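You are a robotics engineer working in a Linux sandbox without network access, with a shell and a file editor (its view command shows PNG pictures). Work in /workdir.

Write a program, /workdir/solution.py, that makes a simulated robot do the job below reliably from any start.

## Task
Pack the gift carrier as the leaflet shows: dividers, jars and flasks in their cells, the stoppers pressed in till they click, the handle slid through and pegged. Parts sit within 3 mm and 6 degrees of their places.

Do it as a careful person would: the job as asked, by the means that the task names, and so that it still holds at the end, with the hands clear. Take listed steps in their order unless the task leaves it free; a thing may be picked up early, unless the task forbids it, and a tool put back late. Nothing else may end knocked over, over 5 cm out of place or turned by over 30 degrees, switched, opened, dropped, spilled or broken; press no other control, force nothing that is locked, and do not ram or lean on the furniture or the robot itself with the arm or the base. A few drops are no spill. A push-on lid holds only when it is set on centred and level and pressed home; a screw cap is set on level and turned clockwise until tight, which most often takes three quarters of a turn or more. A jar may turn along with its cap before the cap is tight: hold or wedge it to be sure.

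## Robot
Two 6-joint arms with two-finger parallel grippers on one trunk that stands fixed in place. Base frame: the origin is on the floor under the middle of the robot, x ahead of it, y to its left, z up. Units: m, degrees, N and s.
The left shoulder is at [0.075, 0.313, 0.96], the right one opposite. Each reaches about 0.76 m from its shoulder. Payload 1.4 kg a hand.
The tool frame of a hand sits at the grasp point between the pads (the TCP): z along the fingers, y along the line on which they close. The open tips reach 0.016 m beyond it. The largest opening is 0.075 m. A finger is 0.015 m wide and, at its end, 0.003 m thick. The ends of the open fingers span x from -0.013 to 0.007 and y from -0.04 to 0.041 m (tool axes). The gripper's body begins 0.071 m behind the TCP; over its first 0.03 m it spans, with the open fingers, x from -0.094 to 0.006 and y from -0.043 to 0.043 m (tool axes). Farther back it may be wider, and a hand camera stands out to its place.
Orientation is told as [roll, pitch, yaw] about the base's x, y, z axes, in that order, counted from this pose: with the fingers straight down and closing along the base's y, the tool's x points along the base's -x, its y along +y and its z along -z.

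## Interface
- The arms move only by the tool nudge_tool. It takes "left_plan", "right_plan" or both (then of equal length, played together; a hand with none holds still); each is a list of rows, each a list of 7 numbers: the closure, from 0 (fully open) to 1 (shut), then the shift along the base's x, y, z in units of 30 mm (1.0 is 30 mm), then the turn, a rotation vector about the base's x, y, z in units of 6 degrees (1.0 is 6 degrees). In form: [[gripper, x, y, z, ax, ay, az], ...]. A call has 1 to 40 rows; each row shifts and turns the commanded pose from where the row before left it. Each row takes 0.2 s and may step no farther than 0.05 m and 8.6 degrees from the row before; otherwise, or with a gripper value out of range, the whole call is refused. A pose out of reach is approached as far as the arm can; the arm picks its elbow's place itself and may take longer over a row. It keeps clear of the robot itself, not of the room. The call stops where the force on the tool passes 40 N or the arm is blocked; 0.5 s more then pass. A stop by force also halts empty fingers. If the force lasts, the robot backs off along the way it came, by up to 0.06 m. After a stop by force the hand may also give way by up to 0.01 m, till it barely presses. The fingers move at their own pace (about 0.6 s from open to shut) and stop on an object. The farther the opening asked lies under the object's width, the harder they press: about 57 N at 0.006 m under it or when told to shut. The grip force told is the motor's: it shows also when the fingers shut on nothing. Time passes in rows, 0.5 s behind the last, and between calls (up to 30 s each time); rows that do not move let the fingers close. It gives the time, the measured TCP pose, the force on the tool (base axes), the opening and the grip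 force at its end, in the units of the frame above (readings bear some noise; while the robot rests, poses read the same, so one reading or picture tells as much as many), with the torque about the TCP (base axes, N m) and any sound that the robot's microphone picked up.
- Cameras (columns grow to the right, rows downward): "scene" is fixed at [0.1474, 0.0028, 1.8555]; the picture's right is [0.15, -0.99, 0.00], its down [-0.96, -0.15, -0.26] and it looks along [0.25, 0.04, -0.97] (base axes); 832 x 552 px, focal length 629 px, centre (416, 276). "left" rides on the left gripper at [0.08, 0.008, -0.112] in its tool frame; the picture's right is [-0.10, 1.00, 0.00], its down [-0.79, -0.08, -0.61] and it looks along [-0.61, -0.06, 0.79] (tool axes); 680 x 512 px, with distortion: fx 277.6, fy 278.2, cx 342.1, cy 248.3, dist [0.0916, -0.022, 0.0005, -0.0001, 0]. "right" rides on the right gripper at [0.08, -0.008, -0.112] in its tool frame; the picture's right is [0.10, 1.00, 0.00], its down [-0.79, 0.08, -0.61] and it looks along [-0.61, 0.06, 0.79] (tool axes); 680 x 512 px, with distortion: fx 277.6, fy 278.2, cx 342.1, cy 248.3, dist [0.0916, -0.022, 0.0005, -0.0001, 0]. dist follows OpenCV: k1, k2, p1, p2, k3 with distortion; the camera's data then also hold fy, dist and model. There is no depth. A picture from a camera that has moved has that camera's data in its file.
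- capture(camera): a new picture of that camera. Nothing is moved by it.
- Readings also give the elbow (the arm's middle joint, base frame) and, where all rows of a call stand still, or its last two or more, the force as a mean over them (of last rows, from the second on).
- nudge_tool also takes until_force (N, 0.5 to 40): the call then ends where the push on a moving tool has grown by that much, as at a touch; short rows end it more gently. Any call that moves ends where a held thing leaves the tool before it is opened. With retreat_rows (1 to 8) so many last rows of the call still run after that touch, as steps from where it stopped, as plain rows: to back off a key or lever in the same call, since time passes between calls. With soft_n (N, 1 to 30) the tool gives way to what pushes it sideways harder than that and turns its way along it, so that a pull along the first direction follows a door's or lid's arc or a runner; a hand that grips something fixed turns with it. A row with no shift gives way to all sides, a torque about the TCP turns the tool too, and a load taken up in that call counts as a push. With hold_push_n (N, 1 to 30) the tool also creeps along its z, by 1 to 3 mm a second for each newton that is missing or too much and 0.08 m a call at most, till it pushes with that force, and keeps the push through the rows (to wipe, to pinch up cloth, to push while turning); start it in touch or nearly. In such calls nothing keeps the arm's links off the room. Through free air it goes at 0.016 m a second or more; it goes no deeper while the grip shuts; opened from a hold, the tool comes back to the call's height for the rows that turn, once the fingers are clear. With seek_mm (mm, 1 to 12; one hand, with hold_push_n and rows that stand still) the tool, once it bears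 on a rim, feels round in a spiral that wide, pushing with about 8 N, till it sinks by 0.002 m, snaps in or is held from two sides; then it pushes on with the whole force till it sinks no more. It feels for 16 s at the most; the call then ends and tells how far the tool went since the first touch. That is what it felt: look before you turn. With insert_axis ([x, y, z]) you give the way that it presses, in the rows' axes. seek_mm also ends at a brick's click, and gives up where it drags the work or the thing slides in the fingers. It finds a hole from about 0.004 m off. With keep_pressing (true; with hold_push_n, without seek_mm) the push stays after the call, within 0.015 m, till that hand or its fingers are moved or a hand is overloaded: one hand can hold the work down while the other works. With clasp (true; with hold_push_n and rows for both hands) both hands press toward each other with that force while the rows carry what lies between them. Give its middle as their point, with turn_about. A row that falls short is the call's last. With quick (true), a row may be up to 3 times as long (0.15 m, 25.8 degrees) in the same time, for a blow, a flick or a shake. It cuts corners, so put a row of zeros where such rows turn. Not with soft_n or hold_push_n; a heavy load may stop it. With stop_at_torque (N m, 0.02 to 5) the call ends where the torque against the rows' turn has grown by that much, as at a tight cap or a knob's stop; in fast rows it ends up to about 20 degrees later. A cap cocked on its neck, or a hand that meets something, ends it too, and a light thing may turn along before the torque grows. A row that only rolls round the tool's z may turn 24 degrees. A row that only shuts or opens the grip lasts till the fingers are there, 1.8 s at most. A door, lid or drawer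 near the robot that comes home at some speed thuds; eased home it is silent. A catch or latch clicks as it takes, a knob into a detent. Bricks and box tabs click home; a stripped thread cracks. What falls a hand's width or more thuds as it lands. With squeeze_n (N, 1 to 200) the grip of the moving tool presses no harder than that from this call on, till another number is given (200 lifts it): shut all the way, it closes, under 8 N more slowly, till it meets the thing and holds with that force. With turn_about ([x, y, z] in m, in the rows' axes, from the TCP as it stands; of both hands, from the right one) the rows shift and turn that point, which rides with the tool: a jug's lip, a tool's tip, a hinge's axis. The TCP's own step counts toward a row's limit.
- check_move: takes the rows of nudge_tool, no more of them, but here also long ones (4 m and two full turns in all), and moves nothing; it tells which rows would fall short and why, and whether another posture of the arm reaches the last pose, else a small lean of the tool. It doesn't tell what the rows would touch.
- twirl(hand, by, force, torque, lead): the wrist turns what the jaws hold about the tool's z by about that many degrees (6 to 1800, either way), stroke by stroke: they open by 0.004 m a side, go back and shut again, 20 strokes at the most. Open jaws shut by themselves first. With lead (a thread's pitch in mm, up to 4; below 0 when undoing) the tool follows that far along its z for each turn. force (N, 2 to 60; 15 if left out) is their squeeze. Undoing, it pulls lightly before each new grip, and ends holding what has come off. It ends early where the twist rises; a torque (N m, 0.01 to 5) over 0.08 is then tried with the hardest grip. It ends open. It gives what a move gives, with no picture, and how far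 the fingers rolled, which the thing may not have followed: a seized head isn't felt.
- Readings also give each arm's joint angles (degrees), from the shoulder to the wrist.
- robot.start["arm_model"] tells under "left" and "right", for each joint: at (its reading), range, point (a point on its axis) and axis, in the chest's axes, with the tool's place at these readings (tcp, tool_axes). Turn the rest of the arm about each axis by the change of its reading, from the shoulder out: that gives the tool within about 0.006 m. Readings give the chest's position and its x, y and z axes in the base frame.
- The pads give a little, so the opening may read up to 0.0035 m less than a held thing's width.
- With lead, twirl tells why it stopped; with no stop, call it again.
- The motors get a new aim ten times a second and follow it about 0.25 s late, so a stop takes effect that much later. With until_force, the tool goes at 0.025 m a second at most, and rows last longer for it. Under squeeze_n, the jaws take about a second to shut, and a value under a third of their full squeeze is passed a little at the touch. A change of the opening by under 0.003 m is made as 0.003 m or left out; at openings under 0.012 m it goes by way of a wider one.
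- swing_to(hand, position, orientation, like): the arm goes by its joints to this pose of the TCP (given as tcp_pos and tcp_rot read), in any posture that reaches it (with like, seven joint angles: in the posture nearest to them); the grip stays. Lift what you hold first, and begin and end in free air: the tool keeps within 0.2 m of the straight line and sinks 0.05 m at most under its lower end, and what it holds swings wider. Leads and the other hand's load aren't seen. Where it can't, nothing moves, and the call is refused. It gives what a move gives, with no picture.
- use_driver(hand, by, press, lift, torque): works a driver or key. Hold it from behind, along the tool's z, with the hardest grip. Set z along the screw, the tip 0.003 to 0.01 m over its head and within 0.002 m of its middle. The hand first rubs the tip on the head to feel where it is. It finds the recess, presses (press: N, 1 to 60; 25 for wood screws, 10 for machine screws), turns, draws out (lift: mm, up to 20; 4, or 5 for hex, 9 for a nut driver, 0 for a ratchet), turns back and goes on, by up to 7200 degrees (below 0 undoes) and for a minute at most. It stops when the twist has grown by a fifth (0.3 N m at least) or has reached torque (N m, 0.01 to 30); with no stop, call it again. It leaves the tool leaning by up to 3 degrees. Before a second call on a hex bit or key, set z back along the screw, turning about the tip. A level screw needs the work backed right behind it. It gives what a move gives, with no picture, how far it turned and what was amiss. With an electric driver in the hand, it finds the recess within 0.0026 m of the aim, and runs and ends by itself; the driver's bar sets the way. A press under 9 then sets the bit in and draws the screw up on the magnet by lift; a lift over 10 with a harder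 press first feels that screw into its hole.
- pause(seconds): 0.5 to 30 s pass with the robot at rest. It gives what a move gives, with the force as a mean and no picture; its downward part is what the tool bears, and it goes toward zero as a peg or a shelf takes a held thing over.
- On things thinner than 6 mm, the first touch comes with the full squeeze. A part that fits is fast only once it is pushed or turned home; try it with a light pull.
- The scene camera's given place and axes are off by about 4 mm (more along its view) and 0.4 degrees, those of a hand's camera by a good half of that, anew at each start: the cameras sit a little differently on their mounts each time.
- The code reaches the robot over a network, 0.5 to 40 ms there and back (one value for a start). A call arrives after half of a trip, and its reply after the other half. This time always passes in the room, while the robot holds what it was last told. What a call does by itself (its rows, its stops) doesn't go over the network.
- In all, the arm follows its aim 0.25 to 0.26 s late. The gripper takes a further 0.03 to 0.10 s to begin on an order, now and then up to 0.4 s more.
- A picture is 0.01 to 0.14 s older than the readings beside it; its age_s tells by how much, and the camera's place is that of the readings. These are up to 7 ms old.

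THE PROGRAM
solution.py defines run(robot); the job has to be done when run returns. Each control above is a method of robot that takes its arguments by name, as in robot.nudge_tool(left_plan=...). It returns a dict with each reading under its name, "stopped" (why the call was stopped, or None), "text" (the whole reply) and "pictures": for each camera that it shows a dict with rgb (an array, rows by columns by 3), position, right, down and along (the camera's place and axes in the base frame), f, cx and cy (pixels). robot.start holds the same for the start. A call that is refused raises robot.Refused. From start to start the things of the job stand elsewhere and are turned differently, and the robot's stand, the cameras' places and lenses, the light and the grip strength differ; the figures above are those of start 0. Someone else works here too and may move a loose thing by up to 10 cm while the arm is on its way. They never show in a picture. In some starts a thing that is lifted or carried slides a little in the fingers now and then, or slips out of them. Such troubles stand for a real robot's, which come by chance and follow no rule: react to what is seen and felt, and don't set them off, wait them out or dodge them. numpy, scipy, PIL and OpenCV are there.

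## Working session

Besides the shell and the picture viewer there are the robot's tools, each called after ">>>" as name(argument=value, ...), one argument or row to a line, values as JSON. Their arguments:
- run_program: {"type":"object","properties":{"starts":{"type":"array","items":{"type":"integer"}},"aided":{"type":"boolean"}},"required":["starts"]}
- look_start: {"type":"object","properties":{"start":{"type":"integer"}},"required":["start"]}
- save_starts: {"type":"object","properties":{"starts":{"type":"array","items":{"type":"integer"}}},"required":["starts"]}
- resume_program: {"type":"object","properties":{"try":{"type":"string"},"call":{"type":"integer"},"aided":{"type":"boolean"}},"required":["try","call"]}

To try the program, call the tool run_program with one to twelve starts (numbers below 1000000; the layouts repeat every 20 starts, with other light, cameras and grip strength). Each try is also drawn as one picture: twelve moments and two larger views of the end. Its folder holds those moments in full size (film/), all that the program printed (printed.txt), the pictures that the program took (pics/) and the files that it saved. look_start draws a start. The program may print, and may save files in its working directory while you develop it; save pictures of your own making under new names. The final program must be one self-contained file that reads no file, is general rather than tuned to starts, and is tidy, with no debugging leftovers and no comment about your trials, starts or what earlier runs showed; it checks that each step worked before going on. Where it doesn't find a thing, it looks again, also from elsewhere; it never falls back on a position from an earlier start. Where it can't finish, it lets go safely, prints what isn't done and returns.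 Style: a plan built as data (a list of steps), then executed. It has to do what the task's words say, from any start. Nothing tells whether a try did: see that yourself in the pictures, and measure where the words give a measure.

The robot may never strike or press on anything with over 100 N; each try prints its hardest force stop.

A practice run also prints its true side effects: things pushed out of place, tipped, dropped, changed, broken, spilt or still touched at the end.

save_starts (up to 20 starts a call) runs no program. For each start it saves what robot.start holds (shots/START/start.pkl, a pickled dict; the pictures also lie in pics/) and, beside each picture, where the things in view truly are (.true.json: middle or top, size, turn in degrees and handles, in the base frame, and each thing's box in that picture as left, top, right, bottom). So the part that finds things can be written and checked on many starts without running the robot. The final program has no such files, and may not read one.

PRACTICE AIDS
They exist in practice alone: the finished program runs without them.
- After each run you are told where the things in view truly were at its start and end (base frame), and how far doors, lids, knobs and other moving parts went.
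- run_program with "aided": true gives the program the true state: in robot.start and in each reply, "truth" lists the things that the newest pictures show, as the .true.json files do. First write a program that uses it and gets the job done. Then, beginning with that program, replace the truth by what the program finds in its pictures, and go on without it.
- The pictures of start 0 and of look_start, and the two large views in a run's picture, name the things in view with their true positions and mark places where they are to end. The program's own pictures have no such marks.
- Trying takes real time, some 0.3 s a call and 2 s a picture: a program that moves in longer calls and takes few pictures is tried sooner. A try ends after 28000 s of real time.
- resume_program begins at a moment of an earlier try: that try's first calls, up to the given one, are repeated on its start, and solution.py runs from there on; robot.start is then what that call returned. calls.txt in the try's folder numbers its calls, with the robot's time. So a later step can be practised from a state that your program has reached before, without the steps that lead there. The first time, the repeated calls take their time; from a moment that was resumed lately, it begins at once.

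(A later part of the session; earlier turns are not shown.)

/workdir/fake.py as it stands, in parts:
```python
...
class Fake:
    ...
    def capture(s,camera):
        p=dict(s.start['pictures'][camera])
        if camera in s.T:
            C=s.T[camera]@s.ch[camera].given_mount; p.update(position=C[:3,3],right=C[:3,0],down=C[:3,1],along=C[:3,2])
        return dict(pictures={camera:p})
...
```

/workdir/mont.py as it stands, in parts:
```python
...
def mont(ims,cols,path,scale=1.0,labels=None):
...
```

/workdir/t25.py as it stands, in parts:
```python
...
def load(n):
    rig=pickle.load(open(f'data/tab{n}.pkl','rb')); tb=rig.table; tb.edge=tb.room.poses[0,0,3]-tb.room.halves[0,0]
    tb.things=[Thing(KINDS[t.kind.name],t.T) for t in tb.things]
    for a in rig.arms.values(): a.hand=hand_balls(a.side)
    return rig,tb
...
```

```bash
cd /workdir; cat mont.py; python - <<'E'
import glob,cv2,numpy as np,re
from mont import mont
fs=sorted(glob.glob('runs/056_start137/pics/*.png'),key=lambda f:int(f.split('/')[-1].split('_')[0]))
sel=[f for f in fs if 878<=int(f.split('/')[-1].split('_')[0])<=960]
print([f.split('/')[-1] for f in sel])
want=[f for f in sel if int(f.split('/')[-1].split('_')[0]) in (883,885,935,937,939,952,953,959)]
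ims=[cv2.imread(f)[...,::-1] for f in want]
ims=[cv2.resize(i,(500,376)) for i in ims]
mont(ims,4,'v/x.jpg',labels=[f.split('/')[-1] for f in want])
E
```

```text
import cv2, numpy as np
def mont(ims,cols,path,scale=1.0,labels=None):
    ims=[cv2.resize(i,None,fx=scale,fy=scale,interpolation=cv2.INTER_AREA if scale<1 else cv2.INTER_CUBIC) if scale!=1 else i.copy() for i in ims]
    h=max(i.shape[0] for i in ims); w=max(i.shape[1] for i in ims)
    rows=(len(ims)+cols-1)//cols
    out=np.zeros((rows*h,cols*w,3),np.uint8)
    for k,i in enumerate(ims):
        i=np.ascontiguousarray(i)
        cv2.putText(i,str(labels[k] if labels else k),(3,15),0,0.5,(255,255,0),1)
        out[k//cols*h:k//cols*h+i.shape[0],k%cols*w:k%cols*w+i.shape[1]]=i
    cv2.imwrite(path,out[...,::-1])
['882_right.png', '883_left.png', '884_scene.png', '889_right.png', '890_left.png', '891_scene.png', '897_right.png', '898_left.png', '899_scene.png', '909_right.png', '910_left.png', '911_scene.png', '921_right.png', '922_left.png', '923_scene.png', '931_right.png', '932_left.png', '933_scene.png', '936_right.png', '938_right.png', '941_left.png', '943_left.png', '945_left.png', '947_left.png', '949_left.png', '951_left.png', '953_left.png', '955_left.png', '957_left.png', '959_left.png']
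```

```bash
cd /workdir; cat runs/056_start137/pics/936_right.json | tr -d ' \n' | head -c 700; echo; python - <<'E'
import glob,cv2,numpy as np,re
from mont import mont
fs=sorted(glob.glob('runs/056_start137/pics/*.png'),key=lambda f:int(f.split('/')[-1].split('_')[0]))
caps=[l.split() for l in open('runs/056_start137/calls.txt') if 'capture' in l]
print(len(fs),len(caps))
fs2=[f for f in fs if not f.split('/')[-1].startswith('000')]
print(len(fs2))
for c,f in zip(caps,fs2):
    if 870<int(c[0])<1120: print(c[0],c[1],f.split('/')[-1],end='; ')
E
```

```text
{"position":[0.3489,-0.3021,0.9787],"right":[0.8823,0.4695,-0.0323],"down":[0.4374,-0.7929,0.4243],"along":[0.1736,-0.3884,-0.9049],"f":277.6,"cx":342.1,"cy":248.3,"fy":278.2,"dist":[0.0916,-0.022,0.0005,-0.0001,0],"model":"radial","age_s":0.026}
484 481
481
878 1206.0 931_right.png; 879 1206.1 932_left.png; 880 1206.2 933_scene.png; 883 1215.3 936_right.png; 885 1217.0 938_right.png; 888 1225.0 941_left.png; 890 1227.6 943_left.png; 892 1230.1 945_left.png; 894 1237.7 947_left.png; 896 1243.6 949_left.png; 898 1246.7 951_left.png; 900 1249.1 953_left.png; 902 1251.9 955_left.png; 904 1258.7 957_left.png; 906 1262.0 959_left.png; 908 1266.0 961_left.png; 910 1269.2 963_left.png; 912 1274.2 966_right.png; 914 1276.9 968_right.png; 916 1279.3 970_right.png; 918 1287.0 972_right.png; 920 1292.7 974_right.png; 922 1295.7 976_right.png; 924 1297.5 978_right.png; 926 1300.4 980_right.png; 928 1307.4 982_right.png; 930 1310.2 984_right.png; 932 1313.9 986_right.png; 934 1317.3 988_right.png; 935 1317.4 989_scene.png; 937 1332.8 991_right.png; 939 1334.6 993_right.png; 952 1359.6 1006_right.png; 953 1359.7 1007_left.png; 959 1371.6 1013_left.png; 961 1374.2 1015_left.png; 963 1376.7 1017_left.png; 965 1384.3 1019_left.png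; 967 1388.3 1022_left.png; 969 1393.0 1024_left.png; 971 1396.2 1026_left.png; 972 1396.3 1027_scene.png; 975 1402.8 1030_right.png; 976 1402.8 1031_left.png; 982 1414.7 1037_left.png; 984 1417.4 1039_left.png; 986 1420.0 1041_left.png; 988 1427.4 1043_left.png; 990 1431.7 1045_left.png; 992 1436.5 1047_left.png; 994 1440.0 1049_left.png; 995 1440.0 1050_scene.png; 998 1445.5 1053_right.png; 999 1445.6 1054_left.png; 1006 1461.4 1061_right.png; 1014 1470.2 1069_right.png; 1016 1472.0 1071_right.png; 1018 1474.2 1073_right.png; 1020 1476.1 1075_right.png; 1023 1484.3 1078_left.png; 1025 1486.9 1080_left.png; 1027 1489.6 1082_left.png; 1029 1497.2 1084_left.png; 1031 1503.6 1086_left.png; 1033 1506.6 1088_left.png; 1035 1508.4 1090_left.png; 1037 1511.3 1092_left.png; 1039 1518.3 1095_left.png; 1041 1521.5 1097_left.png; 1043 1525.2 1099_left.png; 1045 1528.8 1101_left.png; 1047 1534.0 1103_right.png; 1049 1536.7 1105_right.png; 1051 1539.1 1107_right.png; 1053 1546.5 1109_right.png; 1055 1553.1 1111_right.png; 1057 1555.9 1113_right.png; 1059 1557.7 1115_right.png; 1061 1560.8 1117_right.png; 1063 1567.8 1119_right.png; 1065 1571.0 1121_right.png; 1067 1574.7 1123_right.png; 1069 1577.9 1125_right.png; 1070 1577.9 1126_scene.png; 1072 1596.3 1128_left.png; 1074 1598.7 1130_left.png; 1088 1626.4 1144_left.png; 1089 1626.4 1145_right.png; 1102 1640.0 1158_left.png; 1103 1640.1 1159_right.png; 1107 1654.8 1163_left.png; 1109 1657.4 1165_left.png; 1111 1659.9 1167_left.png; 1113 1667.1 1170_left.png; 1115 1673.2 1172_left.png; 1117 1676.1 1174_left.png; 1119 1678.3 1176_left.png; 
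```

```bash
cd /workdir; cat > pv.py <<'E'
import sys,glob,cv2
from mont import mont
run=sys.argv[1]; want=[int(a) for a in sys.argv[2].split(',')]; cols=int(sys.argv[3]) if len(sys.argv)>3 else 3; w=int(sys.argv[4]) if len(sys.argv)>4 else 560
fs=[f for f in sorted(glob.glob('runs/%s/pics/*.png'%run),key=lambda f:int(f.split('/')[-1].split('_')[0])) if not f.split('/')[-1].startswith('000')]
caps={int(l.split()[0]):f for l,f in zip([l for l in open('runs/%s/calls.txt'%run) if 'capture' in l],fs)}
ims=[cv2.resize(cv2.imread(caps[c])[...,::-1],(w,w*3//4),interpolation=cv2.INTER_AREA) for c in want]
mont(ims,cols,'v/x.jpg',labels=['%d %s'%(c,caps[c].split('_')[-1][:-4]) for c in want])
E
python pv.py 056_start137 883,885,935,937,939,952,953,975,976
```

```text
(no output)
```

View /workdir/v/x.jpg

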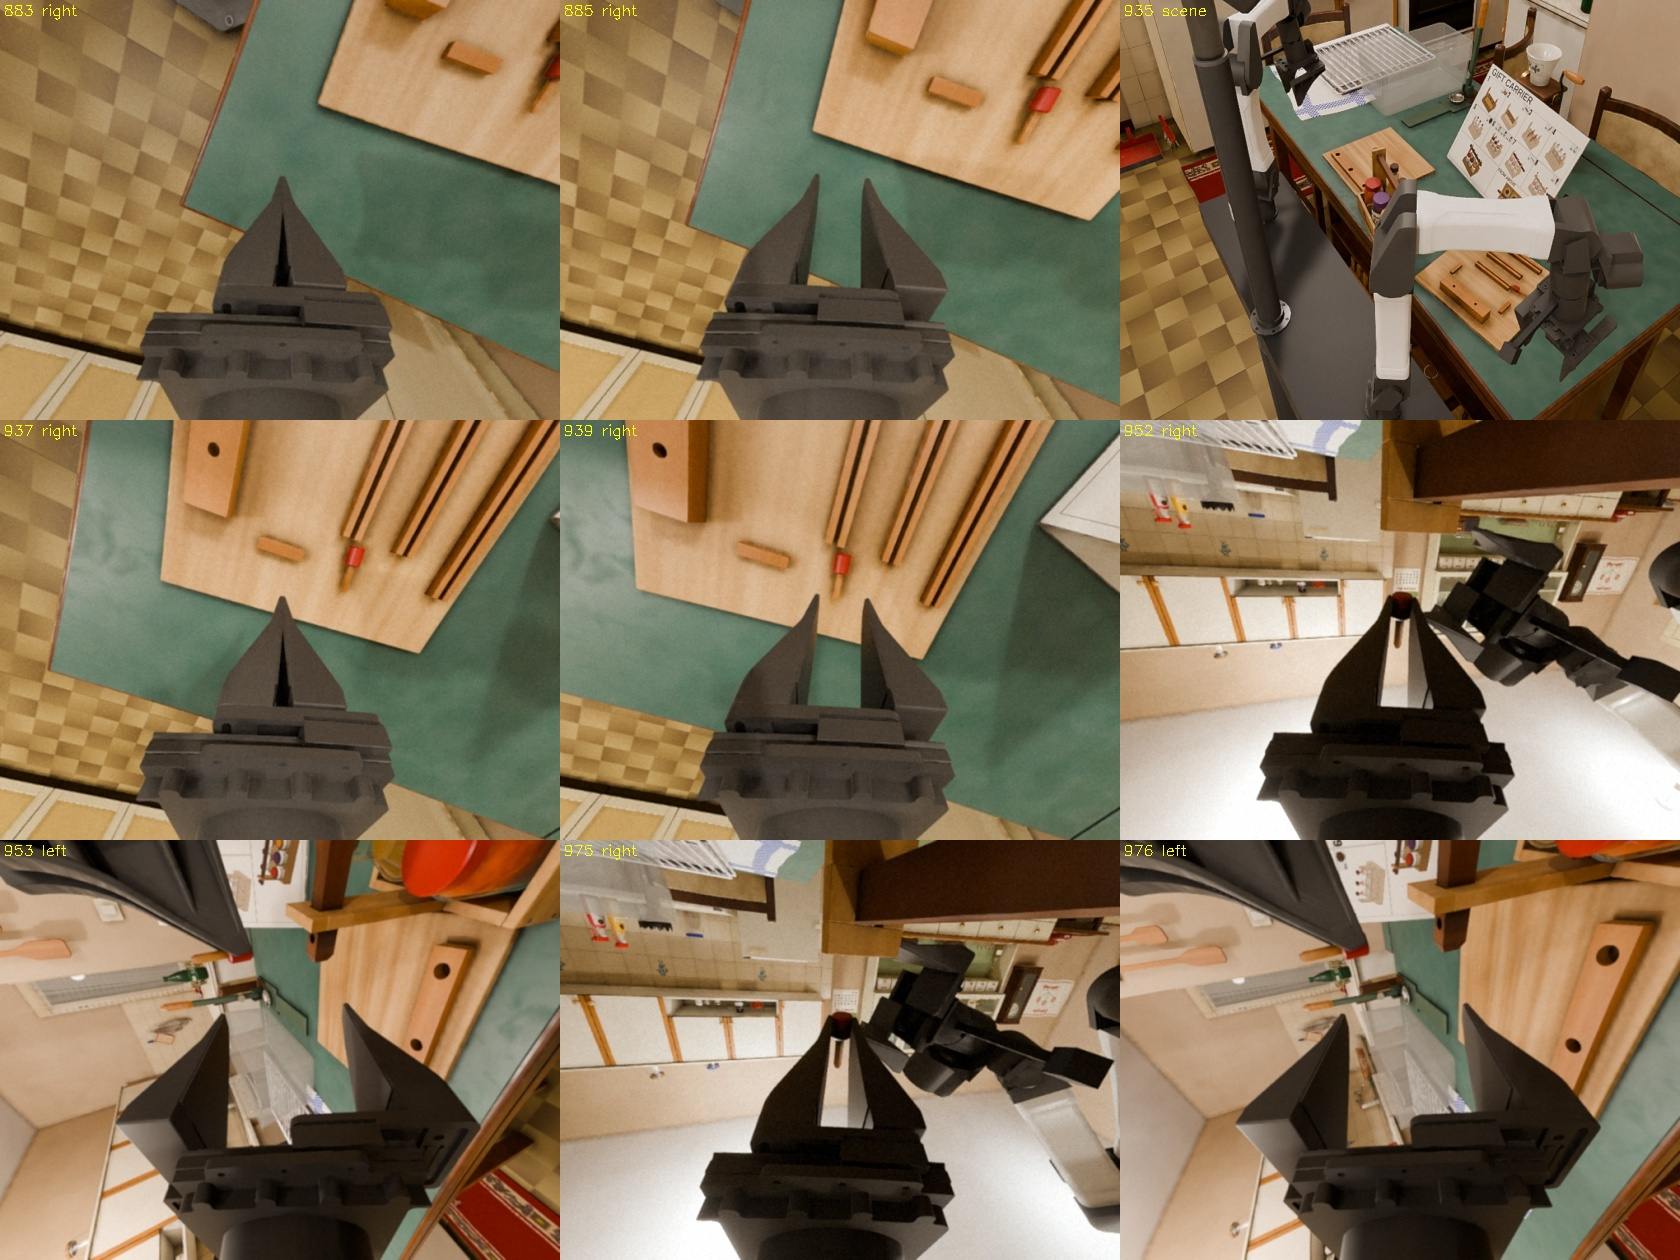

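```bash
cd /workdir; sed -n '996,1025p' runs/056_start137/calls.txt | tr '\n' ';'; python pv.py 056_start137 998,1006,1014,1016,1018,1020 3 520
```

```text
996 1442.2 s nudge_tool;997 1445.5 s nudge_tool;998 1445.5 s capture;999 1445.6 s capture;1000 1448.4 s nudge_tool;1001 1449.3 s nudge_tool;1002 1450.3 s nudge_tool;1003 1451.2 s nudge_tool;1004 1460.4 s nudge_tool;1005 1461.3 s nudge_tool;1006 1461.4 s capture;1007 1462.6 s nudge_tool;1008 1463.8 s nudge_tool;1009 1464.7 s nudge_tool;1010 1465.7 s nudge_tool;1011 1466.6 s nudge_tool;1012 1467.8 s nudge_tool;1013 1470.1 s nudge_tool;1014 1470.2 s capture;1015 1472.0 s nudge_tool;1016 1472.0 s capture;1017 1474.2 s nudge_tool;1018 1474.2 s capture;1019 1476.0 s nudge_tool;1020 1476.1 s capture;1021 1479.3 s nudge_tool;1022 1484.3 s nudge_tool;1023 1484.3 s capture;1024 1486.9 s nudge_tool;1025 1486.9 s capture;
```

View /workdir/v/x.jpg

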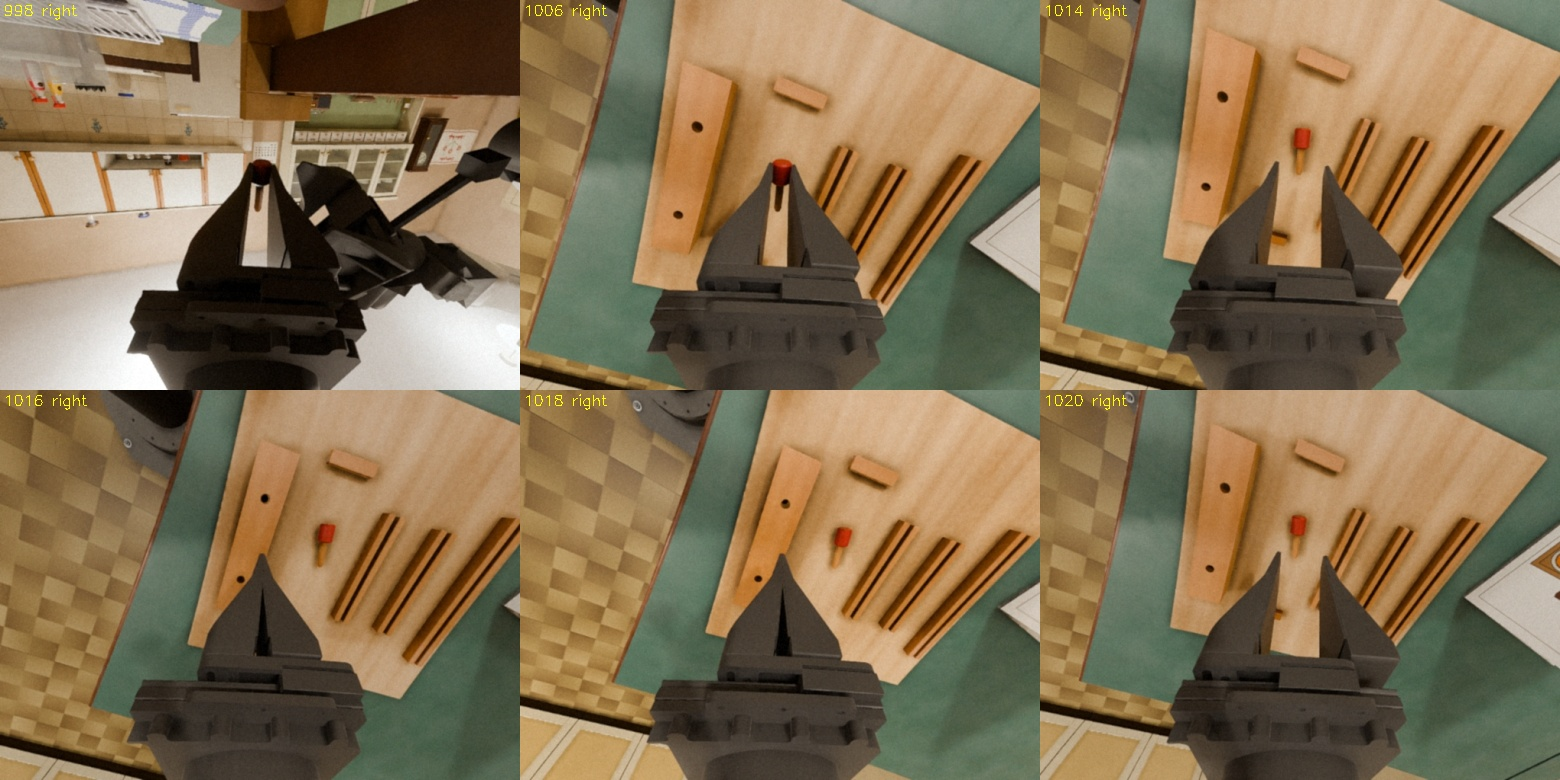

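```bash
cd /workdir; cat src/l_sight.py src/m_skill.py
```

```text
# ---------------------------------------------------------------- keeping track of things

def best_fit(rig, thing, views, ways, wider, starts=()):
    """The match of a thing within `ways` of its known pose, or within `wider` ones or near other `starts` if that is clearly better."""
    shape, screens = thing.shape, rig.table.screens(thing)
    near = fit(shape, thing.T, views, ways, screens, (8, 4, 2))
    far = max([fit(shape, thing.T, views, wider, screens, (24, 12, 6, 3, 2), 1500)]
              + [fit(shape, T, views, wider / 3, screens, (8, 4, 2)) for T in starts],
              key=lambda match: match.score * (match.count > 0.6 * near.count))
    match = far if far.score > near.score + 0.05 else near
    if match.score < thing.kind.sure - 0.17:
        raise Lost(f"the {thing.kind.name} is not where it was")
    return match


def locate(rig, thing, views, shift=1.5, lift=0.7, tilt=None):
    """Updates the pose of a thing at rest, and gives the score. A loose card may lean, and a lying stopper may have tipped."""
    kind, T, starts = thing.kind, thing.T, ()
    spin = 50 / (kind.radius / MM)
    ways = leeway(kind, T, shift, lift, spin / 2 if tilt is None else tilt, spin)
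    if kind.tint is CARD and tilt is None:
        ways = np.c_[ways, np.r_[0, 0, 0, 3 * DEG * T[:3, 0]]]
    if kind.shape is STOPPER and abs(T[2, 2]) < 0.8:
        place = np.r_[thing.middle[:2], rig.table.ground[cell_of(thing.middle)]]
        starts = [moved(kind.put_at(rest, place, heading(T[:3, 2])), step * MM * unit(T[:3, 2] * [1, 1, 0]))
                  for rest in kind.rests if abs(rest[2, 2]) < 0.8 for step in range(-15, 16, 5)]
    match = best_fit(rig, thing, views, ways, 3 * ways, starts)
    rig.table.put(thing, match.T)
    return match.score


def still_there(rig, thing, views):
    """Whether the views show a loose thing near its known pose, which is updated."""
    kind, screens = thing.kind, rig.table.screens(thing)
    views = best_views(kind, thing.T, views, screens, 8)
    try:
        score = locate(rig, thing, views)
    except Lost:
        return False
    return kind.shape is CARRIER or score > kind.sure - 0.04 and has_tint(kind, thing.T, views, screens)


def look_aside(rig, arm, thing, tool):
    """The views, one or none, that can be had of a thing from beside a pose of the tool."""
    with contextlib.suppress(NoWay):
        arm.travel(side_view(rig, arm, thing, tool), 0.0)
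        return [rig.look(arm.side)]
    return []


def anchor(rig, views):
    """Updates the carrier's pose, and makes each view agree with it."""
    carrier = rig.table.carrier
    locate(rig, carrier, views, lift=0.1, tilt=0.02)
    for view in views:
        ways = freedom(1.2, 0.3)
        ways[:3] += np.cross(view.T[:3, 3] - carrier.T[:3, 3], ways[3:].T).T
        match = fit(CARRIER, carrier.T, [view], ways, rig.table.screens(carrier), (5, 3, 2))
        view.T = carrier.T @ inverse(match.T) @ view.T


def gauge(rig, arm, views):
    """Updates how the held thing lies in the hand, from the hand's own view and any others. It may have slid or swung."""
    thing, tool = arm.held, views[0].T @ inverse(arm.chain.mount)
    rig.table.put(thing, tool @ arm.seat)
    ways = freedom((1.5, 0.7, 1.5), (0.25 if thing.kind.tint is CARD else 1, 2, 1), tool[:3, :3])
    if thing.kind.round:
        ways[3:] -= np.outer(thing.T[:3, 2], thing.T[:3, 2] @ ways[3:])
    pads = tool @ pose(p=8 * MM * EZ)
    ways[:3] += np.cross(pads[:3, 3] - thing.T[:3, 3], ways[3:].T).T
    usual = ways * ([1, 1, 1, 0.25, 0.15, 0.25] if thing.kind.filled else 1)
    down = unit(np.cross(tool[:3, 1], np.cross(tool[:3, 1], EZ)))
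    starts = [moved(thing.T, slid * MM * down) for slid in (-8, -4, 0, 4, 8, 12)]
    starts += [pads @ pose(turn(angle * DEG * EY)) @ inverse(pads) @ thing.T for angle in (-32, -24, -16, -8, 8, 16, 24, 32)]
    rig.table.put(thing, best_fit(rig, thing, views, usual, 3 * ways, starts).T)
    arm.seat, arm.grip = inverse(tool) @ thing.T, inverse(arm.T) @ thing.T


# ---------------------------------------------------------------- handling things

LEAD_IN = 24 * MM


def strides(start, end, longest):
    """Distances from start down to end, in strides that grow shorter towards the end."""
    marks, stride = [end], 4 * MM
    while marks[-1] + 1.3 * stride < start:
        marks.append(marks[-1] + stride)
        stride = min(stride + (len(marks) > 3) * 3 * MM, longest)
    return marks[::-1]


def pick(rig, arm, thing, grip, hold):
    """Looks at a thing from close by and takes hold of it; a card's edges are felt for on the ground and held lightly."""
    kind, width = thing.kind, thing.kind.widths[grip]
    edgewise = kind.tint is CARD and width > 10 * MM
    on_thing = inverse(thing.T) @ hold.T @ kind.grips[grip]
    before, near = thing.T, backed(thing.T @ on_thing, BACK_OFF)
    views = look_aside(rig, arm, thing, near)
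    arm.travel(arm.chain.solve(near), min(width + 2 * hold.play, OPEN))
    locate(rig, thing, views + [rig.look(arm.side)], lift=3 if rig.holder else 0.7)
    if norm(step_to(before @ on_thing, thing.T @ on_thing) / np.repeat([20 * MM, 15 * DEG], 3)) > 1:
        raise NoWay(f"the {kind.name} lies otherwise than it did")
    arm.refuge = arm.T
    arm.creep([backed(thing.T @ on_thing, distance * MM) for distance in (43, 33, 24, 16, 9, 4)])
    try:
        arm.creep([backed(thing.T @ on_thing, distance * MM) for distance in (0, -3)[:1 + edgewise]])
    except Blocked:
        arm.relax()
    arm.squeeze = LIGHT_SQUEEZE if edgewise else FULL_SQUEEZE
    arm.open_to(0)
    if not arm.grasps(width):
        arm.open_to(min(width + 2 * hold.play, OPEN))
        raise Lost(f"the fingers missed the {kind.name}")
    thing.T = thing.T @ on_thing @ inverse(kind.grips[grip])
    arm.held, arm.failures = thing, 0
    arm.grip = arm.seat = inverse(kind.grips[grip])
    thing.step = thing.host = None


def take(rig, thing, way_out, goal):
    """Takes hold of a thing for the first leg of its way to a goal; gives the arm and where that leg ends."""
    arm, grip, hold, stand = first_leg(rig, thing, way_out, goal)
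    alike = norm(step_to(thing.kind.grips, thing.kind.grips[grip]) / np.repeat([20 * MM, 30 * DEG], 3))
    rig.park(rig.other(arm))
    try:
        pick(rig, arm, thing, grip, hold)
    except Trouble:
        thing.handicap[list(SIDES).index(arm.side)] += 2 * np.exp(-alike ** 2)
        raise
    return arm, stand


def let_go(arm, play):
    arm.held, arm.refuge, arm.squeeze = None, None, FULL_SQUEEZE
    arm.open_to(min(arm.opening + 2 * play + 1 * MM, OPEN))
    arm.line(backed(arm.goal, BACK_OFF), rest=2)


def best_hold(rig, arm, stand):
    for daring in (0, 3 * MM):
        hold = holds(rig, arm, arm.held, stand, inverse(arm.grip)[None], np.array([arm.opening]), daring)[0]
        if np.isfinite(hold.cost):
            break
    return hold


def hover(rig, arm, stand):
    hold = best_hold(rig, arm, stand)
    if not np.isfinite(hold.cost):
        raise NoWay(f"the {arm.held.kind.name} cannot be set down as it lies in the hand")
    tool = stand.lift(hold.T, arm.side) @ hold.T @ inverse(arm.grip)
    if stand.has_on_its_way(arm.held):
        expect(arm.line(tool, rest=2), f"raising the {arm.held.kind.name}")
    else:
        arm.travel(arm.chain.solve(tool))
    arm.refuge = arm.T
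    return hold


def put_down(rig, arm, stand):
    thing = arm.held
    hold = hover(rig, arm, stand)
    with contextlib.suppress(Lost):
        gauge(rig, arm, [rig.look(arm.side)])
    tool, middle = hold.T @ inverse(arm.grip), carry(arm.grip, thing.kind.middle[None])[0]
    try:
        arm.creep([moved(tool, height * MM * EZ) for height in (24, 15, 8, 3)], middle)
        arm.creep([moved(tool, -1 * MM * EZ)], middle, 1 * MM, 0)
    except Blocked:
        arm.relax()
        if (arm.T - tool)[2, 3] > 8 * MM * (1 + arm.failures):
            rig.table.bad_spots.append(thing.middle)
            raise
    let_go(arm, hold.play)
    rig.table.put(thing, hold.T)
    locate(rig, thing, [rig.look(arm.side), *look_aside(rig, arm, thing, arm.T)])


def set_aside(rig, arm):
    """Puts the held thing down wherever that is easiest."""
    rig.park(rig.other(arm))
    stands = [(toll + best_hold(rig, arm, stand).cost, stand) for stand, toll in stopovers(rig, arm.held)]
    if not stands:
        raise NoWay(f"there is no room for the {arm.held.kind.name}")
    put_down(rig, arm, min(stands, key=lambda each: each[0])[1])


def fetch(rig, thing, way_out, goal):
    """Takes a thing in a grip in which it can be brought to its goal, putting it down on the way if need be."""
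    for _ in range(4):
        arm, stand = take(rig, thing, way_out, goal)
        arm.refuge = moved(arm.goal, way_out)
        expect(arm.relax() or arm.line(arm.refuge), f"lifting the {thing.kind.name}")
        if stand is goal:
            return arm
        put_down(rig, arm, stand)
    raise NoWay(f"no good grip on the {thing.kind.name}")


def hand_over(rig, giver, goal):
    """Passes a card on to the other hand, for the one that holds it cannot bring it to its goal."""
    thing, taker = giver.held, rig.other(giver)
    q, grip, twin = meeting(rig, giver, goal)
    giver.travel(q)
    pick(rig, taker, thing, grip, Hold(thing.T @ twin, 9 * MM, 0))
    let_go(giver, 9 * MM)
    rig.park(giver)
    return taker


def watch(rig, arm, focus, ahead):
    """Has the other hand's camera look at some points, from beyond the poses `ahead` of the busy arm."""
    watcher = rig.other(arm)
    busy = sum((arm.solids(q) for q in arm.chain.solve(ahead) if np.isfinite(q).all()), arm.solids(arm.q))
    busy = sum((arm.held.kind.shape.solids.at(tool @ arm.grip) for tool in ahead[:-1]), busy)
    screens = rig.table.screens(arm.held) + arm.solids(arm.chain.solve(ahead[0]))
    watcher.travel(vantage(rig, watcher, focus, ahead[0][:3, 1], rig.surroundings() + busy, screens), OPEN)


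class Insertion:
    """Brings a held thing from the far end of a stand's way to its seat; distances are counted back from there."""

    def __init__(self, rig, arm, step, stand):
        self.rig, self.arm, self.step, self.thing = rig, arm, step, arm.held
        self.hold, self.swing, self.grip = hover(rig, arm, stand), stand.swing, arm.grip
        kind, R = step.kind, stand.T[:3, :3].T @ self.hold.T[:3, :3]
        self.twin, self.out = pose(R, kind.middle - R @ kind.middle), rig.table.carrier.T[:3, :3] @ unit(step.way)
        self.short, self.at = (self.hold.T @ inverse(self.twin) - stand.T)[:3, 3] @ self.out, norm(stand.way)
        self.bias = np.zeros(3)
        depth = kind.skin @ self.hold.T[:3, :3].T @ self.out
        self.front, self.tip = kind.skin[depth < depth.min() + 25 * MM], kind.skin[depth < depth.min() + 1 * MM].mean(axis=0)

    def place(self, distance):
        return moved(self.step.place(self.rig.table) @ self.twin, self.out * distance + self.bias - self.thing.drift)

    def tool(self, distance):
        return self.place(distance) @ inverse(self.arm.grip)

    @property
    def point(self):
        """The thing's tip in the tool's frame."""
        return carry(self.arm.grip, self.tip[None])[0]

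    def offset(self):
        """How far the thing's tip is from its seat along the way, and how far it is off the way."""
        miss = (carry(self.thing.T, self.tip[None]) - carry(self.place(0), self.tip[None]))[0]
        return miss @ self.out, norm(np.cross(miss, self.out))

    def advance(self, end, give=0.0):
        """Steers by the thing's tip; a bar is steered by where it passes the first window, and turned about that."""
        for distance in strides(self.at, end, 14 * MM):
            inside = self.step.narrows[0] - distance
            if self.thing.shape is HANDLE and inside > 0:
                self.arm.creep([self.tool(distance)], self.point + inside * self.out @ self.tool(0)[:3, :3], 0.5 * MM, 0.5)
            else:
                self.arm.creep([self.tool(distance)], self.point, give, 0 if give else 0.3)
        self.at = end

    def watch(self):
        ahead = np.array([self.tool(self.at), self.tool((self.at + self.short) / 2), self.tool(self.short),
                          backed(self.tool(self.short), BACK_OFF)])
        with contextlib.suppress(NoWay):
            watch(self.rig, self.arm, carry(self.place(self.at - 10 * MM), self.front), ahead)

    def look(self, shift=0.7):
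        """Views from both hands, in which the carrier and the host are measured. A bar is also seen from above."""
        rig, arm = self.rig, self.arm
        views = [rig.look(name) for name in [arm.side, rig.other(arm).side] + ["scene"] * (self.thing.shape is HANDLE)]
        anchor(rig, views)
        if self.step.on:
            locate(rig, self.step.host(rig.table), views, shift, 0.3, 0.2)
        return views

    def check(self):
        gauge(self.rig, self.arm, self.look())
        if angle_between(self.grip[:3, 2], self.arm.grip[:3, 2]) > 9 * DEG:
            raise NoWay(f"the {self.step.kind.name} has swung in the hand")

    def swing_in(self):
        hinge = pose(p=self.place(self.at)[:3, 3])
        turns = [hinge @ pose(turn(EZ * angle * DEG * SIDES[self.arm.side])) @ inverse(hinge) for angle in (23, 16, 11, 7, 3, 0)]
        self.arm.creep([each @ self.tool(self.at) for each in turns], self.point)
        self.check()

    def pass_through(self, narrow):
        """Stops just before a narrow place, and goes on if the tip is in line with it.

        Else it draws back and tries anew, in the end also a little to each side.
        """
        bar, across = self.thing.shape is HANDLE, self.rig.table.carrier.T[:3, 1]
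        for a, b in ((0, 0), (0, 0), (1, 0), (-1, 0), (0, 1), (0, -1)):
            self.bias = 2 * MM * (a * np.cross(self.out, across) + b * across)
            try:
                self.advance(max(narrow + 3 * MM, -0.7 * MM))
                if bar:
                    self.check()
                if self.offset()[1] < self.step.within:
                    self.advance(max(narrow - 7 * MM, self.short - 1 * MM), 1 * MM)
                    if self.offset()[0] < max(narrow - 3 * MM, self.short + 5 * MM):
                        return
                    self.arm.relax()
            except Blocked:
                self.arm.relax()
            self.at = narrow + LEAD_IN
            expect(self.arm.line(self.tool(self.at), rest=2), f"drawing back the {self.step.kind.name}")
            if not bar:
                self.check()
        raise Blocked(f"the {self.step.kind.name} does not go in")

    def lower(self):
        """Sets the thing down; a vessel is raised and set down anew till it lands in the middle of its cell."""
        for left in range(6, 0, -1):
            along, aside = self.offset()
            if abs(along - self.short) > 1.3 * MM:
                self.advance(self.short - 0.7 * MM, 1 * MM)
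            elif self.thing.kind.filled and aside > 0.9 * MM and left > 1:
                self.arm.line(self.tool(9 * MM), rest=0)
                self.arm.creep([self.tool(height * MM) for height in (5.5, 2.5, -0.5)], self.point)

    def slot(self):
        """Pushes a card home. If it wedges itself, it is let go for a moment to straighten, for it would lift the carrier."""
        arm = self.arm
        for _ in range(3):
            with contextlib.suppress(Blocked):
                return self.lower()
            arm.relax()
            arm.open_to(8 * MM)
            arm.open_to(0)
            if not arm.grasps(3 * MM):
                return None
            self.check()
            self.at = max(self.offset()[0], self.short)
        raise Blocked(f"the {self.step.kind.name} does not go home")

    def draw_along(self):
        """Lowers a peg, which takes the handle along to its middle, for that slides at the lightest touch."""
        table, axis = self.rig.table, self.rig.table.carrier.T[:3, 0]
        handle = self.step.host(table)
        table.put(handle, moved(handle.T, -axis * (axis @ (handle.middle - table.carrier.middle))))
        self.advance(self.short - 0.7 * MM, 0.2 * MM)

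    def lodge(self):
        self.advance(1.5 * MM, 1 * MM)

    def release(self):
        let_go(self.arm, self.hold.play)
        self.rig.table.put(self.thing, self.place(0))

    def press(self):
        """Pushes with the shut fingertips on the thing's top, so that what it sits in can rock but is not dragged."""
        rig, arm, tool = self.rig, self.arm, self.tool(0)
        edge = np.array([0.5 - np.clip(60 * tool[2, 0], -5.5, 5.5), 0, 15.5]) * MM
        point = carry(arm.grip @ inverse(arm.seat), edge[None])[0]
        home = moved(tool, (carry(self.place(0), 2 * self.thing.kind.middle[None]) - carry(tool, point[None]))[0])
        arm.refuge = arm.T
        arm.open_to(0)
        arm.line(moved(home, 27 * MM * self.out))
        with contextlib.suppress(Blocked):
            arm.creep([moved(home, height * MM * self.out) for height in (20, 14, 9, 5)], point)
        arm.press(moved(home, 1 * MM * self.out), point, -self.out)
        self.thing.clicked = rig.snapped
        arm.line(moved(home, 20 * MM * self.out), arm.refuge, rest=2)

    def inspect(self):
        rig, thing = self.rig, self.thing
        if thing.clicked:
            self.step.claim(rig.table, thing)
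        views = self.look(1.5)
        if not thing.clicked:
            locate(rig, thing, views, 1.5, 3, 1)
            self.step.claim(rig.table, thing)

    def centre(self):
        self.advance(0.5 * MM, 1 * MM)
        self.arm.send([], rest=3)
        self.check()
        for _ in range(6):
            if abs(self.offset()[0]) > 0.7 * MM:
                self.arm.lead = self.arm.lead - np.r_[0.7 * self.offset()[0] * self.out, 0, 0, 0]
                self.arm.line(self.tool(0), rest=2)

    def perform(self):
        rig, step = self.rig, self.step
        rig.snapped = False
        self.watch()
        self.check()
        if self.swing:
            self.swing_in()
        for narrow in [narrow for narrow in step.narrows if narrow + LEAD_IN < self.at + 1 * MM]:
            if self.at > narrow + LEAD_IN + 1 * MM:
                self.advance(narrow + LEAD_IN, 1 * MM)
                if step.kind.shape is HANDLE:
                    self.watch()
                self.check()
            self.pass_through(narrow)
            self.bias = np.zeros(3)
        for action in step.ending:
            action(self)
        self.inspect()
        rig.park(rig.other(self.arm))
```

```bash
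cd /workdir; python - <<'E'
import glob,cv2,numpy as np,json
from mont import mont
run='056_start137'
fs=sorted(glob.glob('runs/%s/pics/*.png'%run),key=lambda f:int(f.split('/')[-1].split('_')[0]))
fs2=[f for f in fs if not f.split('/')[-1].startswith('000')]
caps=[l.split() for l in open('runs/%s/calls.txt'%run) if 'capture' in l]
P=np.array([.401,-.279,.777])
ims=[];lab=[]
for c,f in zip(caps,fs2):
    if int(c[0])>890: break
    j=json.load(open(f[:-3]+'json')); d=P-j['position']; x,y,z=d@j['right'],d@j['down'],d@j['along']
    if z<.03: continue
    u,v=j['cx']+j['f']*x/z,j['cy']+j['f']*y/z; im=cv2.imread(f)[...,::-1]
    if not(20<u<im.shape[1]-20 and 20<v<im.shape[0]-20): continue
    if 'scene' not in f and z>.45: continue
    r=int(j['f']*.11/z); im=cv2.getRectSubPix(np.ascontiguousarray(im),(2*r,2*r),(float(u),float(v)))
    ims.append(cv2.resize(im,(160,160))); lab.append('%s %s %s'%(c[0],c[1][:-2],f.split('_')[-1][0]))
print(len(ims))
mont(ims[:70],10,'v/x.jpg',labels=lab)
E
```

```text
50
```

View /workdir/v/x.jpg

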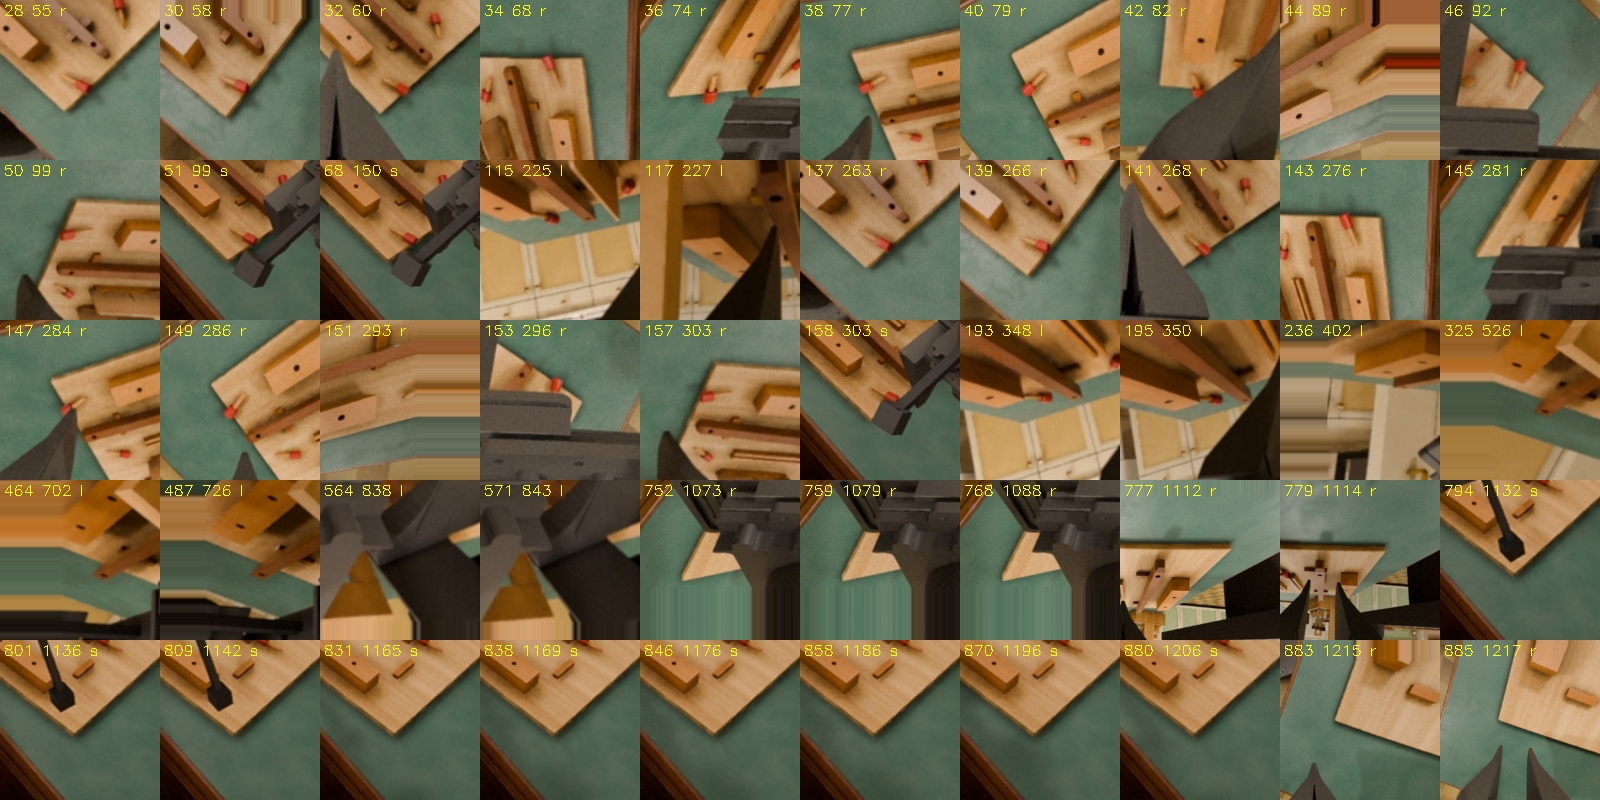

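```bash
cd /workdir; sed -n '158,260p' runs/056_start137/calls.txt | grep capture | tr '\n' ';'; python pv.py 056_start137 $(sed -n '188,240p' runs/056_start137/calls.txt | grep capture | cut -d' ' -f1 | head -12 | paste -sd,) 4 420
```

```text
158 303.5 s capture;161 312.6 s capture;162 312.7 s capture;172 322.4 s capture;173 322.5 s capture;189 338.9 s capture;190 338.9 s capture;193 348.9 s capture;195 350.8 s capture;208 375.9 s capture;209 375.9 s capture;219 385.8 s capture;220 385.9 s capture;236 402.7 s capture;237 402.7 s capture;240 413.6 s capture;242 415.4 s capture;255 437.8 s capture;256 437.8 s capture;
```

View /workdir/v/x.jpg

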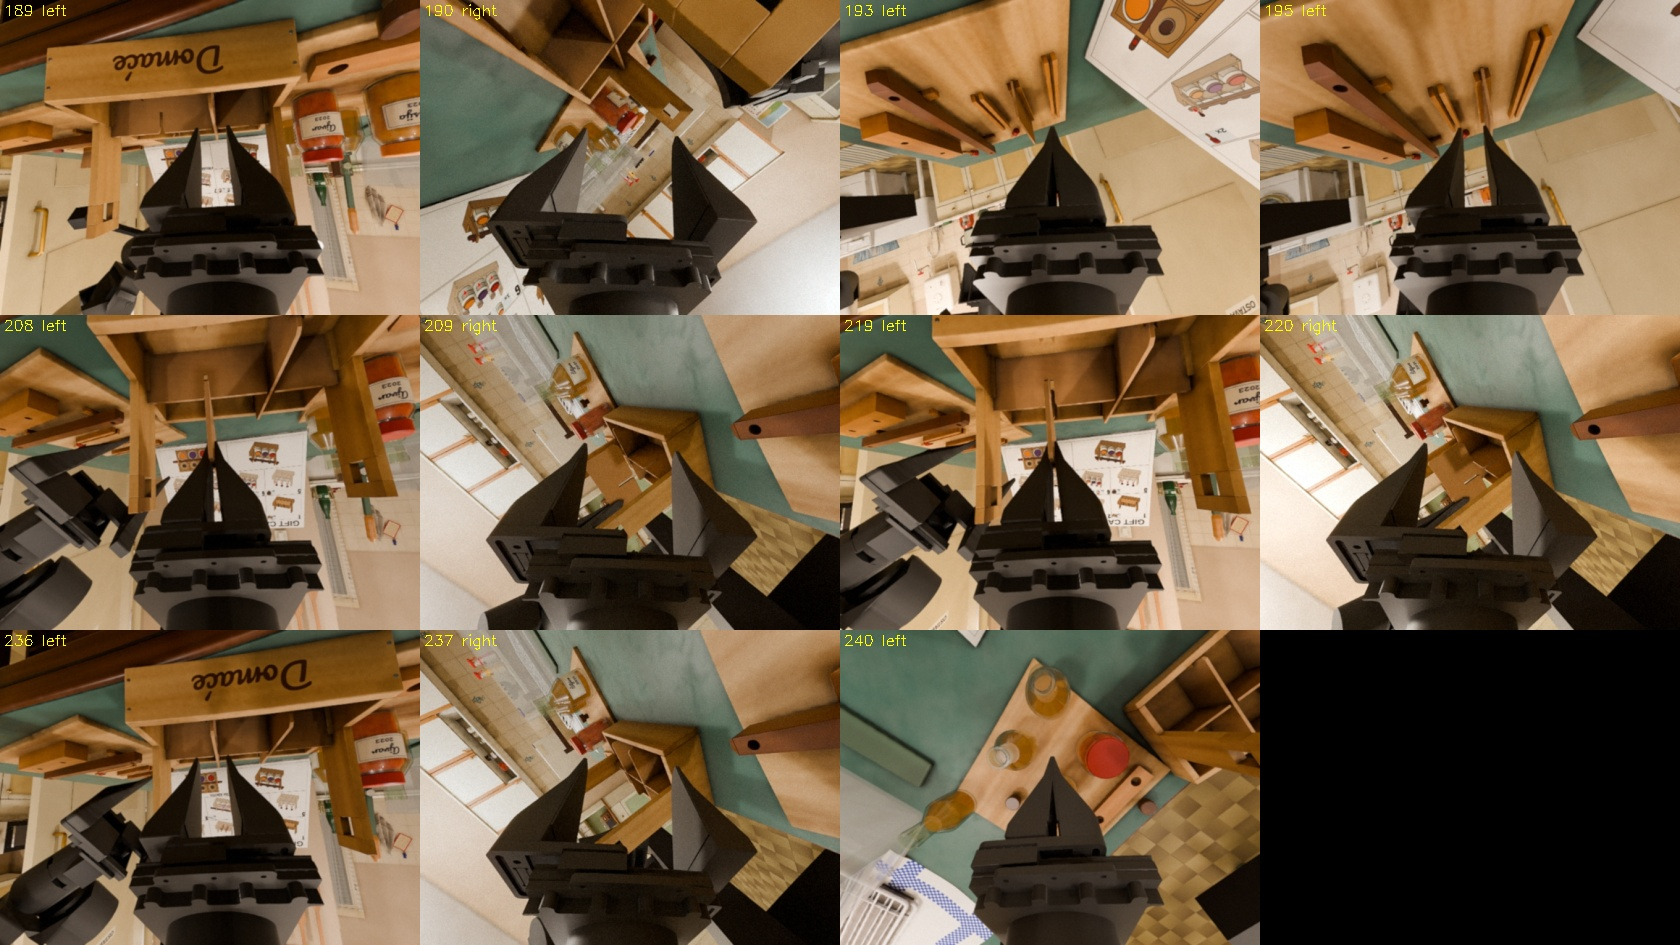

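```bash
cd /workdir; cat > probe.py <<'E'
def run(robot):
    for c in ('scene','left','right'):
        r=robot.capture(camera=c)
        print(c,[(t['name'],t['centre'],t['yaw']) for t in r.get('truth',[]) if 'peg' in t['name'] or 'divider board' in t['name']])
    print({k:robot.start[k] for k in ('time','left_tcp_pos','right_tcp_pos','right_tcp_rot','right_elbow')})
E
cp probe.py solution.py
```

```text
(no output)
```

>>> resume_program(
  try="056_start137",
  call=237,
  aided=true,
)

```text
start 137: the program ran to its end; ended at 403 s after 3 calls; force stops 0; side effects: gc peg0 on the floor; picture: runs/057_start137/film.png
truly, at the start (base frame, m): gift carrier middle [0.469, 0.138, 0.846], turned -95.0 degrees; long card divider middle [0.599, -0.143, 0.798], turned -87.0 degrees; carrier handle middle [0.45, -0.151, 0.787], turned -87.0 degrees; small ajvar jar middle [0.468, 0.332, 0.818], turned -90.0 degrees; brandy flask middle [0.598, 0.55, 0.827], turned 123.0 degrees; small plum butter jar middle [0.444, 0.625, 0.788], turned 4.0 degrees; brandy flask middle [0.564, 0.398, 0.827], turned 90.0 degrees; small apricot jar middle [0.468, 0.42, 0.818], turned -90.0 degrees; brandy flask middle [0.567, 0.314, 0.827], turned 12.0 degrees; short card divider middle [0.549, -0.146, 0.798], turned -87.0 degrees; handle peg middle [0.401, -0.279, 0.777], turned 21.0 degrees; short card divider middle [0.502, -0.148, 0.798], turned -87.0 degrees; flask stopper middle [0.34, 0.501, 0.773], turned -37.0 degrees; flask stopper middle [0.523, 0.482, 0.783], turned -167.0 degrees; flask stopper middle [0.338, 0.353, 0.774], turned 8.0 degrees; preserves board middle [0.483, 0.42, 0.771], turned -90.0 degrees
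truly, at the end (base frame, m): gift carrier middle [0.381, 0.172, 0.846], turned -101.0 degrees; long card divider middle [0.38, 0.172, 0.794], turned -101.0 degrees; carrier handle middle [0.441, -0.142, 0.787], turned -83.0 degrees; small ajvar jar middle [0.468, 0.332, 0.818], turned -90.0 degrees; brandy flask middle [0.598, 0.55, 0.827], turned 123.0 degrees; small plum butter jar middle [0.444, 0.625, 0.788], turned 4.0 degrees; brandy flask middle [0.564, 0.398, 0.827], turned 90.0 degrees; small apricot jar middle [0.468, 0.42, 0.818], turned -90.0 degrees; brandy flask middle [0.567, 0.314, 0.827], turned 12.0 degrees; short card divider middle [0.374, 0.14, 0.794], turned -12.0 degrees; short card divider middle [0.387, 0.204, 0.794], turned -11.0 degrees; handle peg middle [0.522, -0.206, 0.777], turned -163.0 degrees; flask stopper middle [0.523, 0.482, 0.783], turned -167.0 degrees; flask stopper middle [0.338, 0.353, 0.774], turned 8.0 degrees; divider board middle [0.485, -0.132, 0.778], turned -80.0 degrees; preserves board middle [0.483, 0.42, 0.771], turned -90.0 degrees
scene [('handle peg', [0.522, -0.206, 0.777], -163.0), ('divider board', [0.485, -0.132, 0.778], -80.0)]
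left [('handle peg', [0.522, -0.206, 0.777], -163.0), ('divider board', [0.485, -0.132, 0.778], -80.0)]
right [('handle peg', [0.522, -0.206, 0.777], -163.0), ('divider board', [0.485, -0.132, 0.778], -80.0)]
{'time': 402.7, 'left_tcp_pos': [0.3122, 0.1604, 0.8446], 'right_tcp_pos': [0.44, 0.026, 0.8628], 'right_tcp_rot': [-56.3, -24.0, 150.2], 'right_elbow': [0.1769, -0.221, 1.1951]}
```

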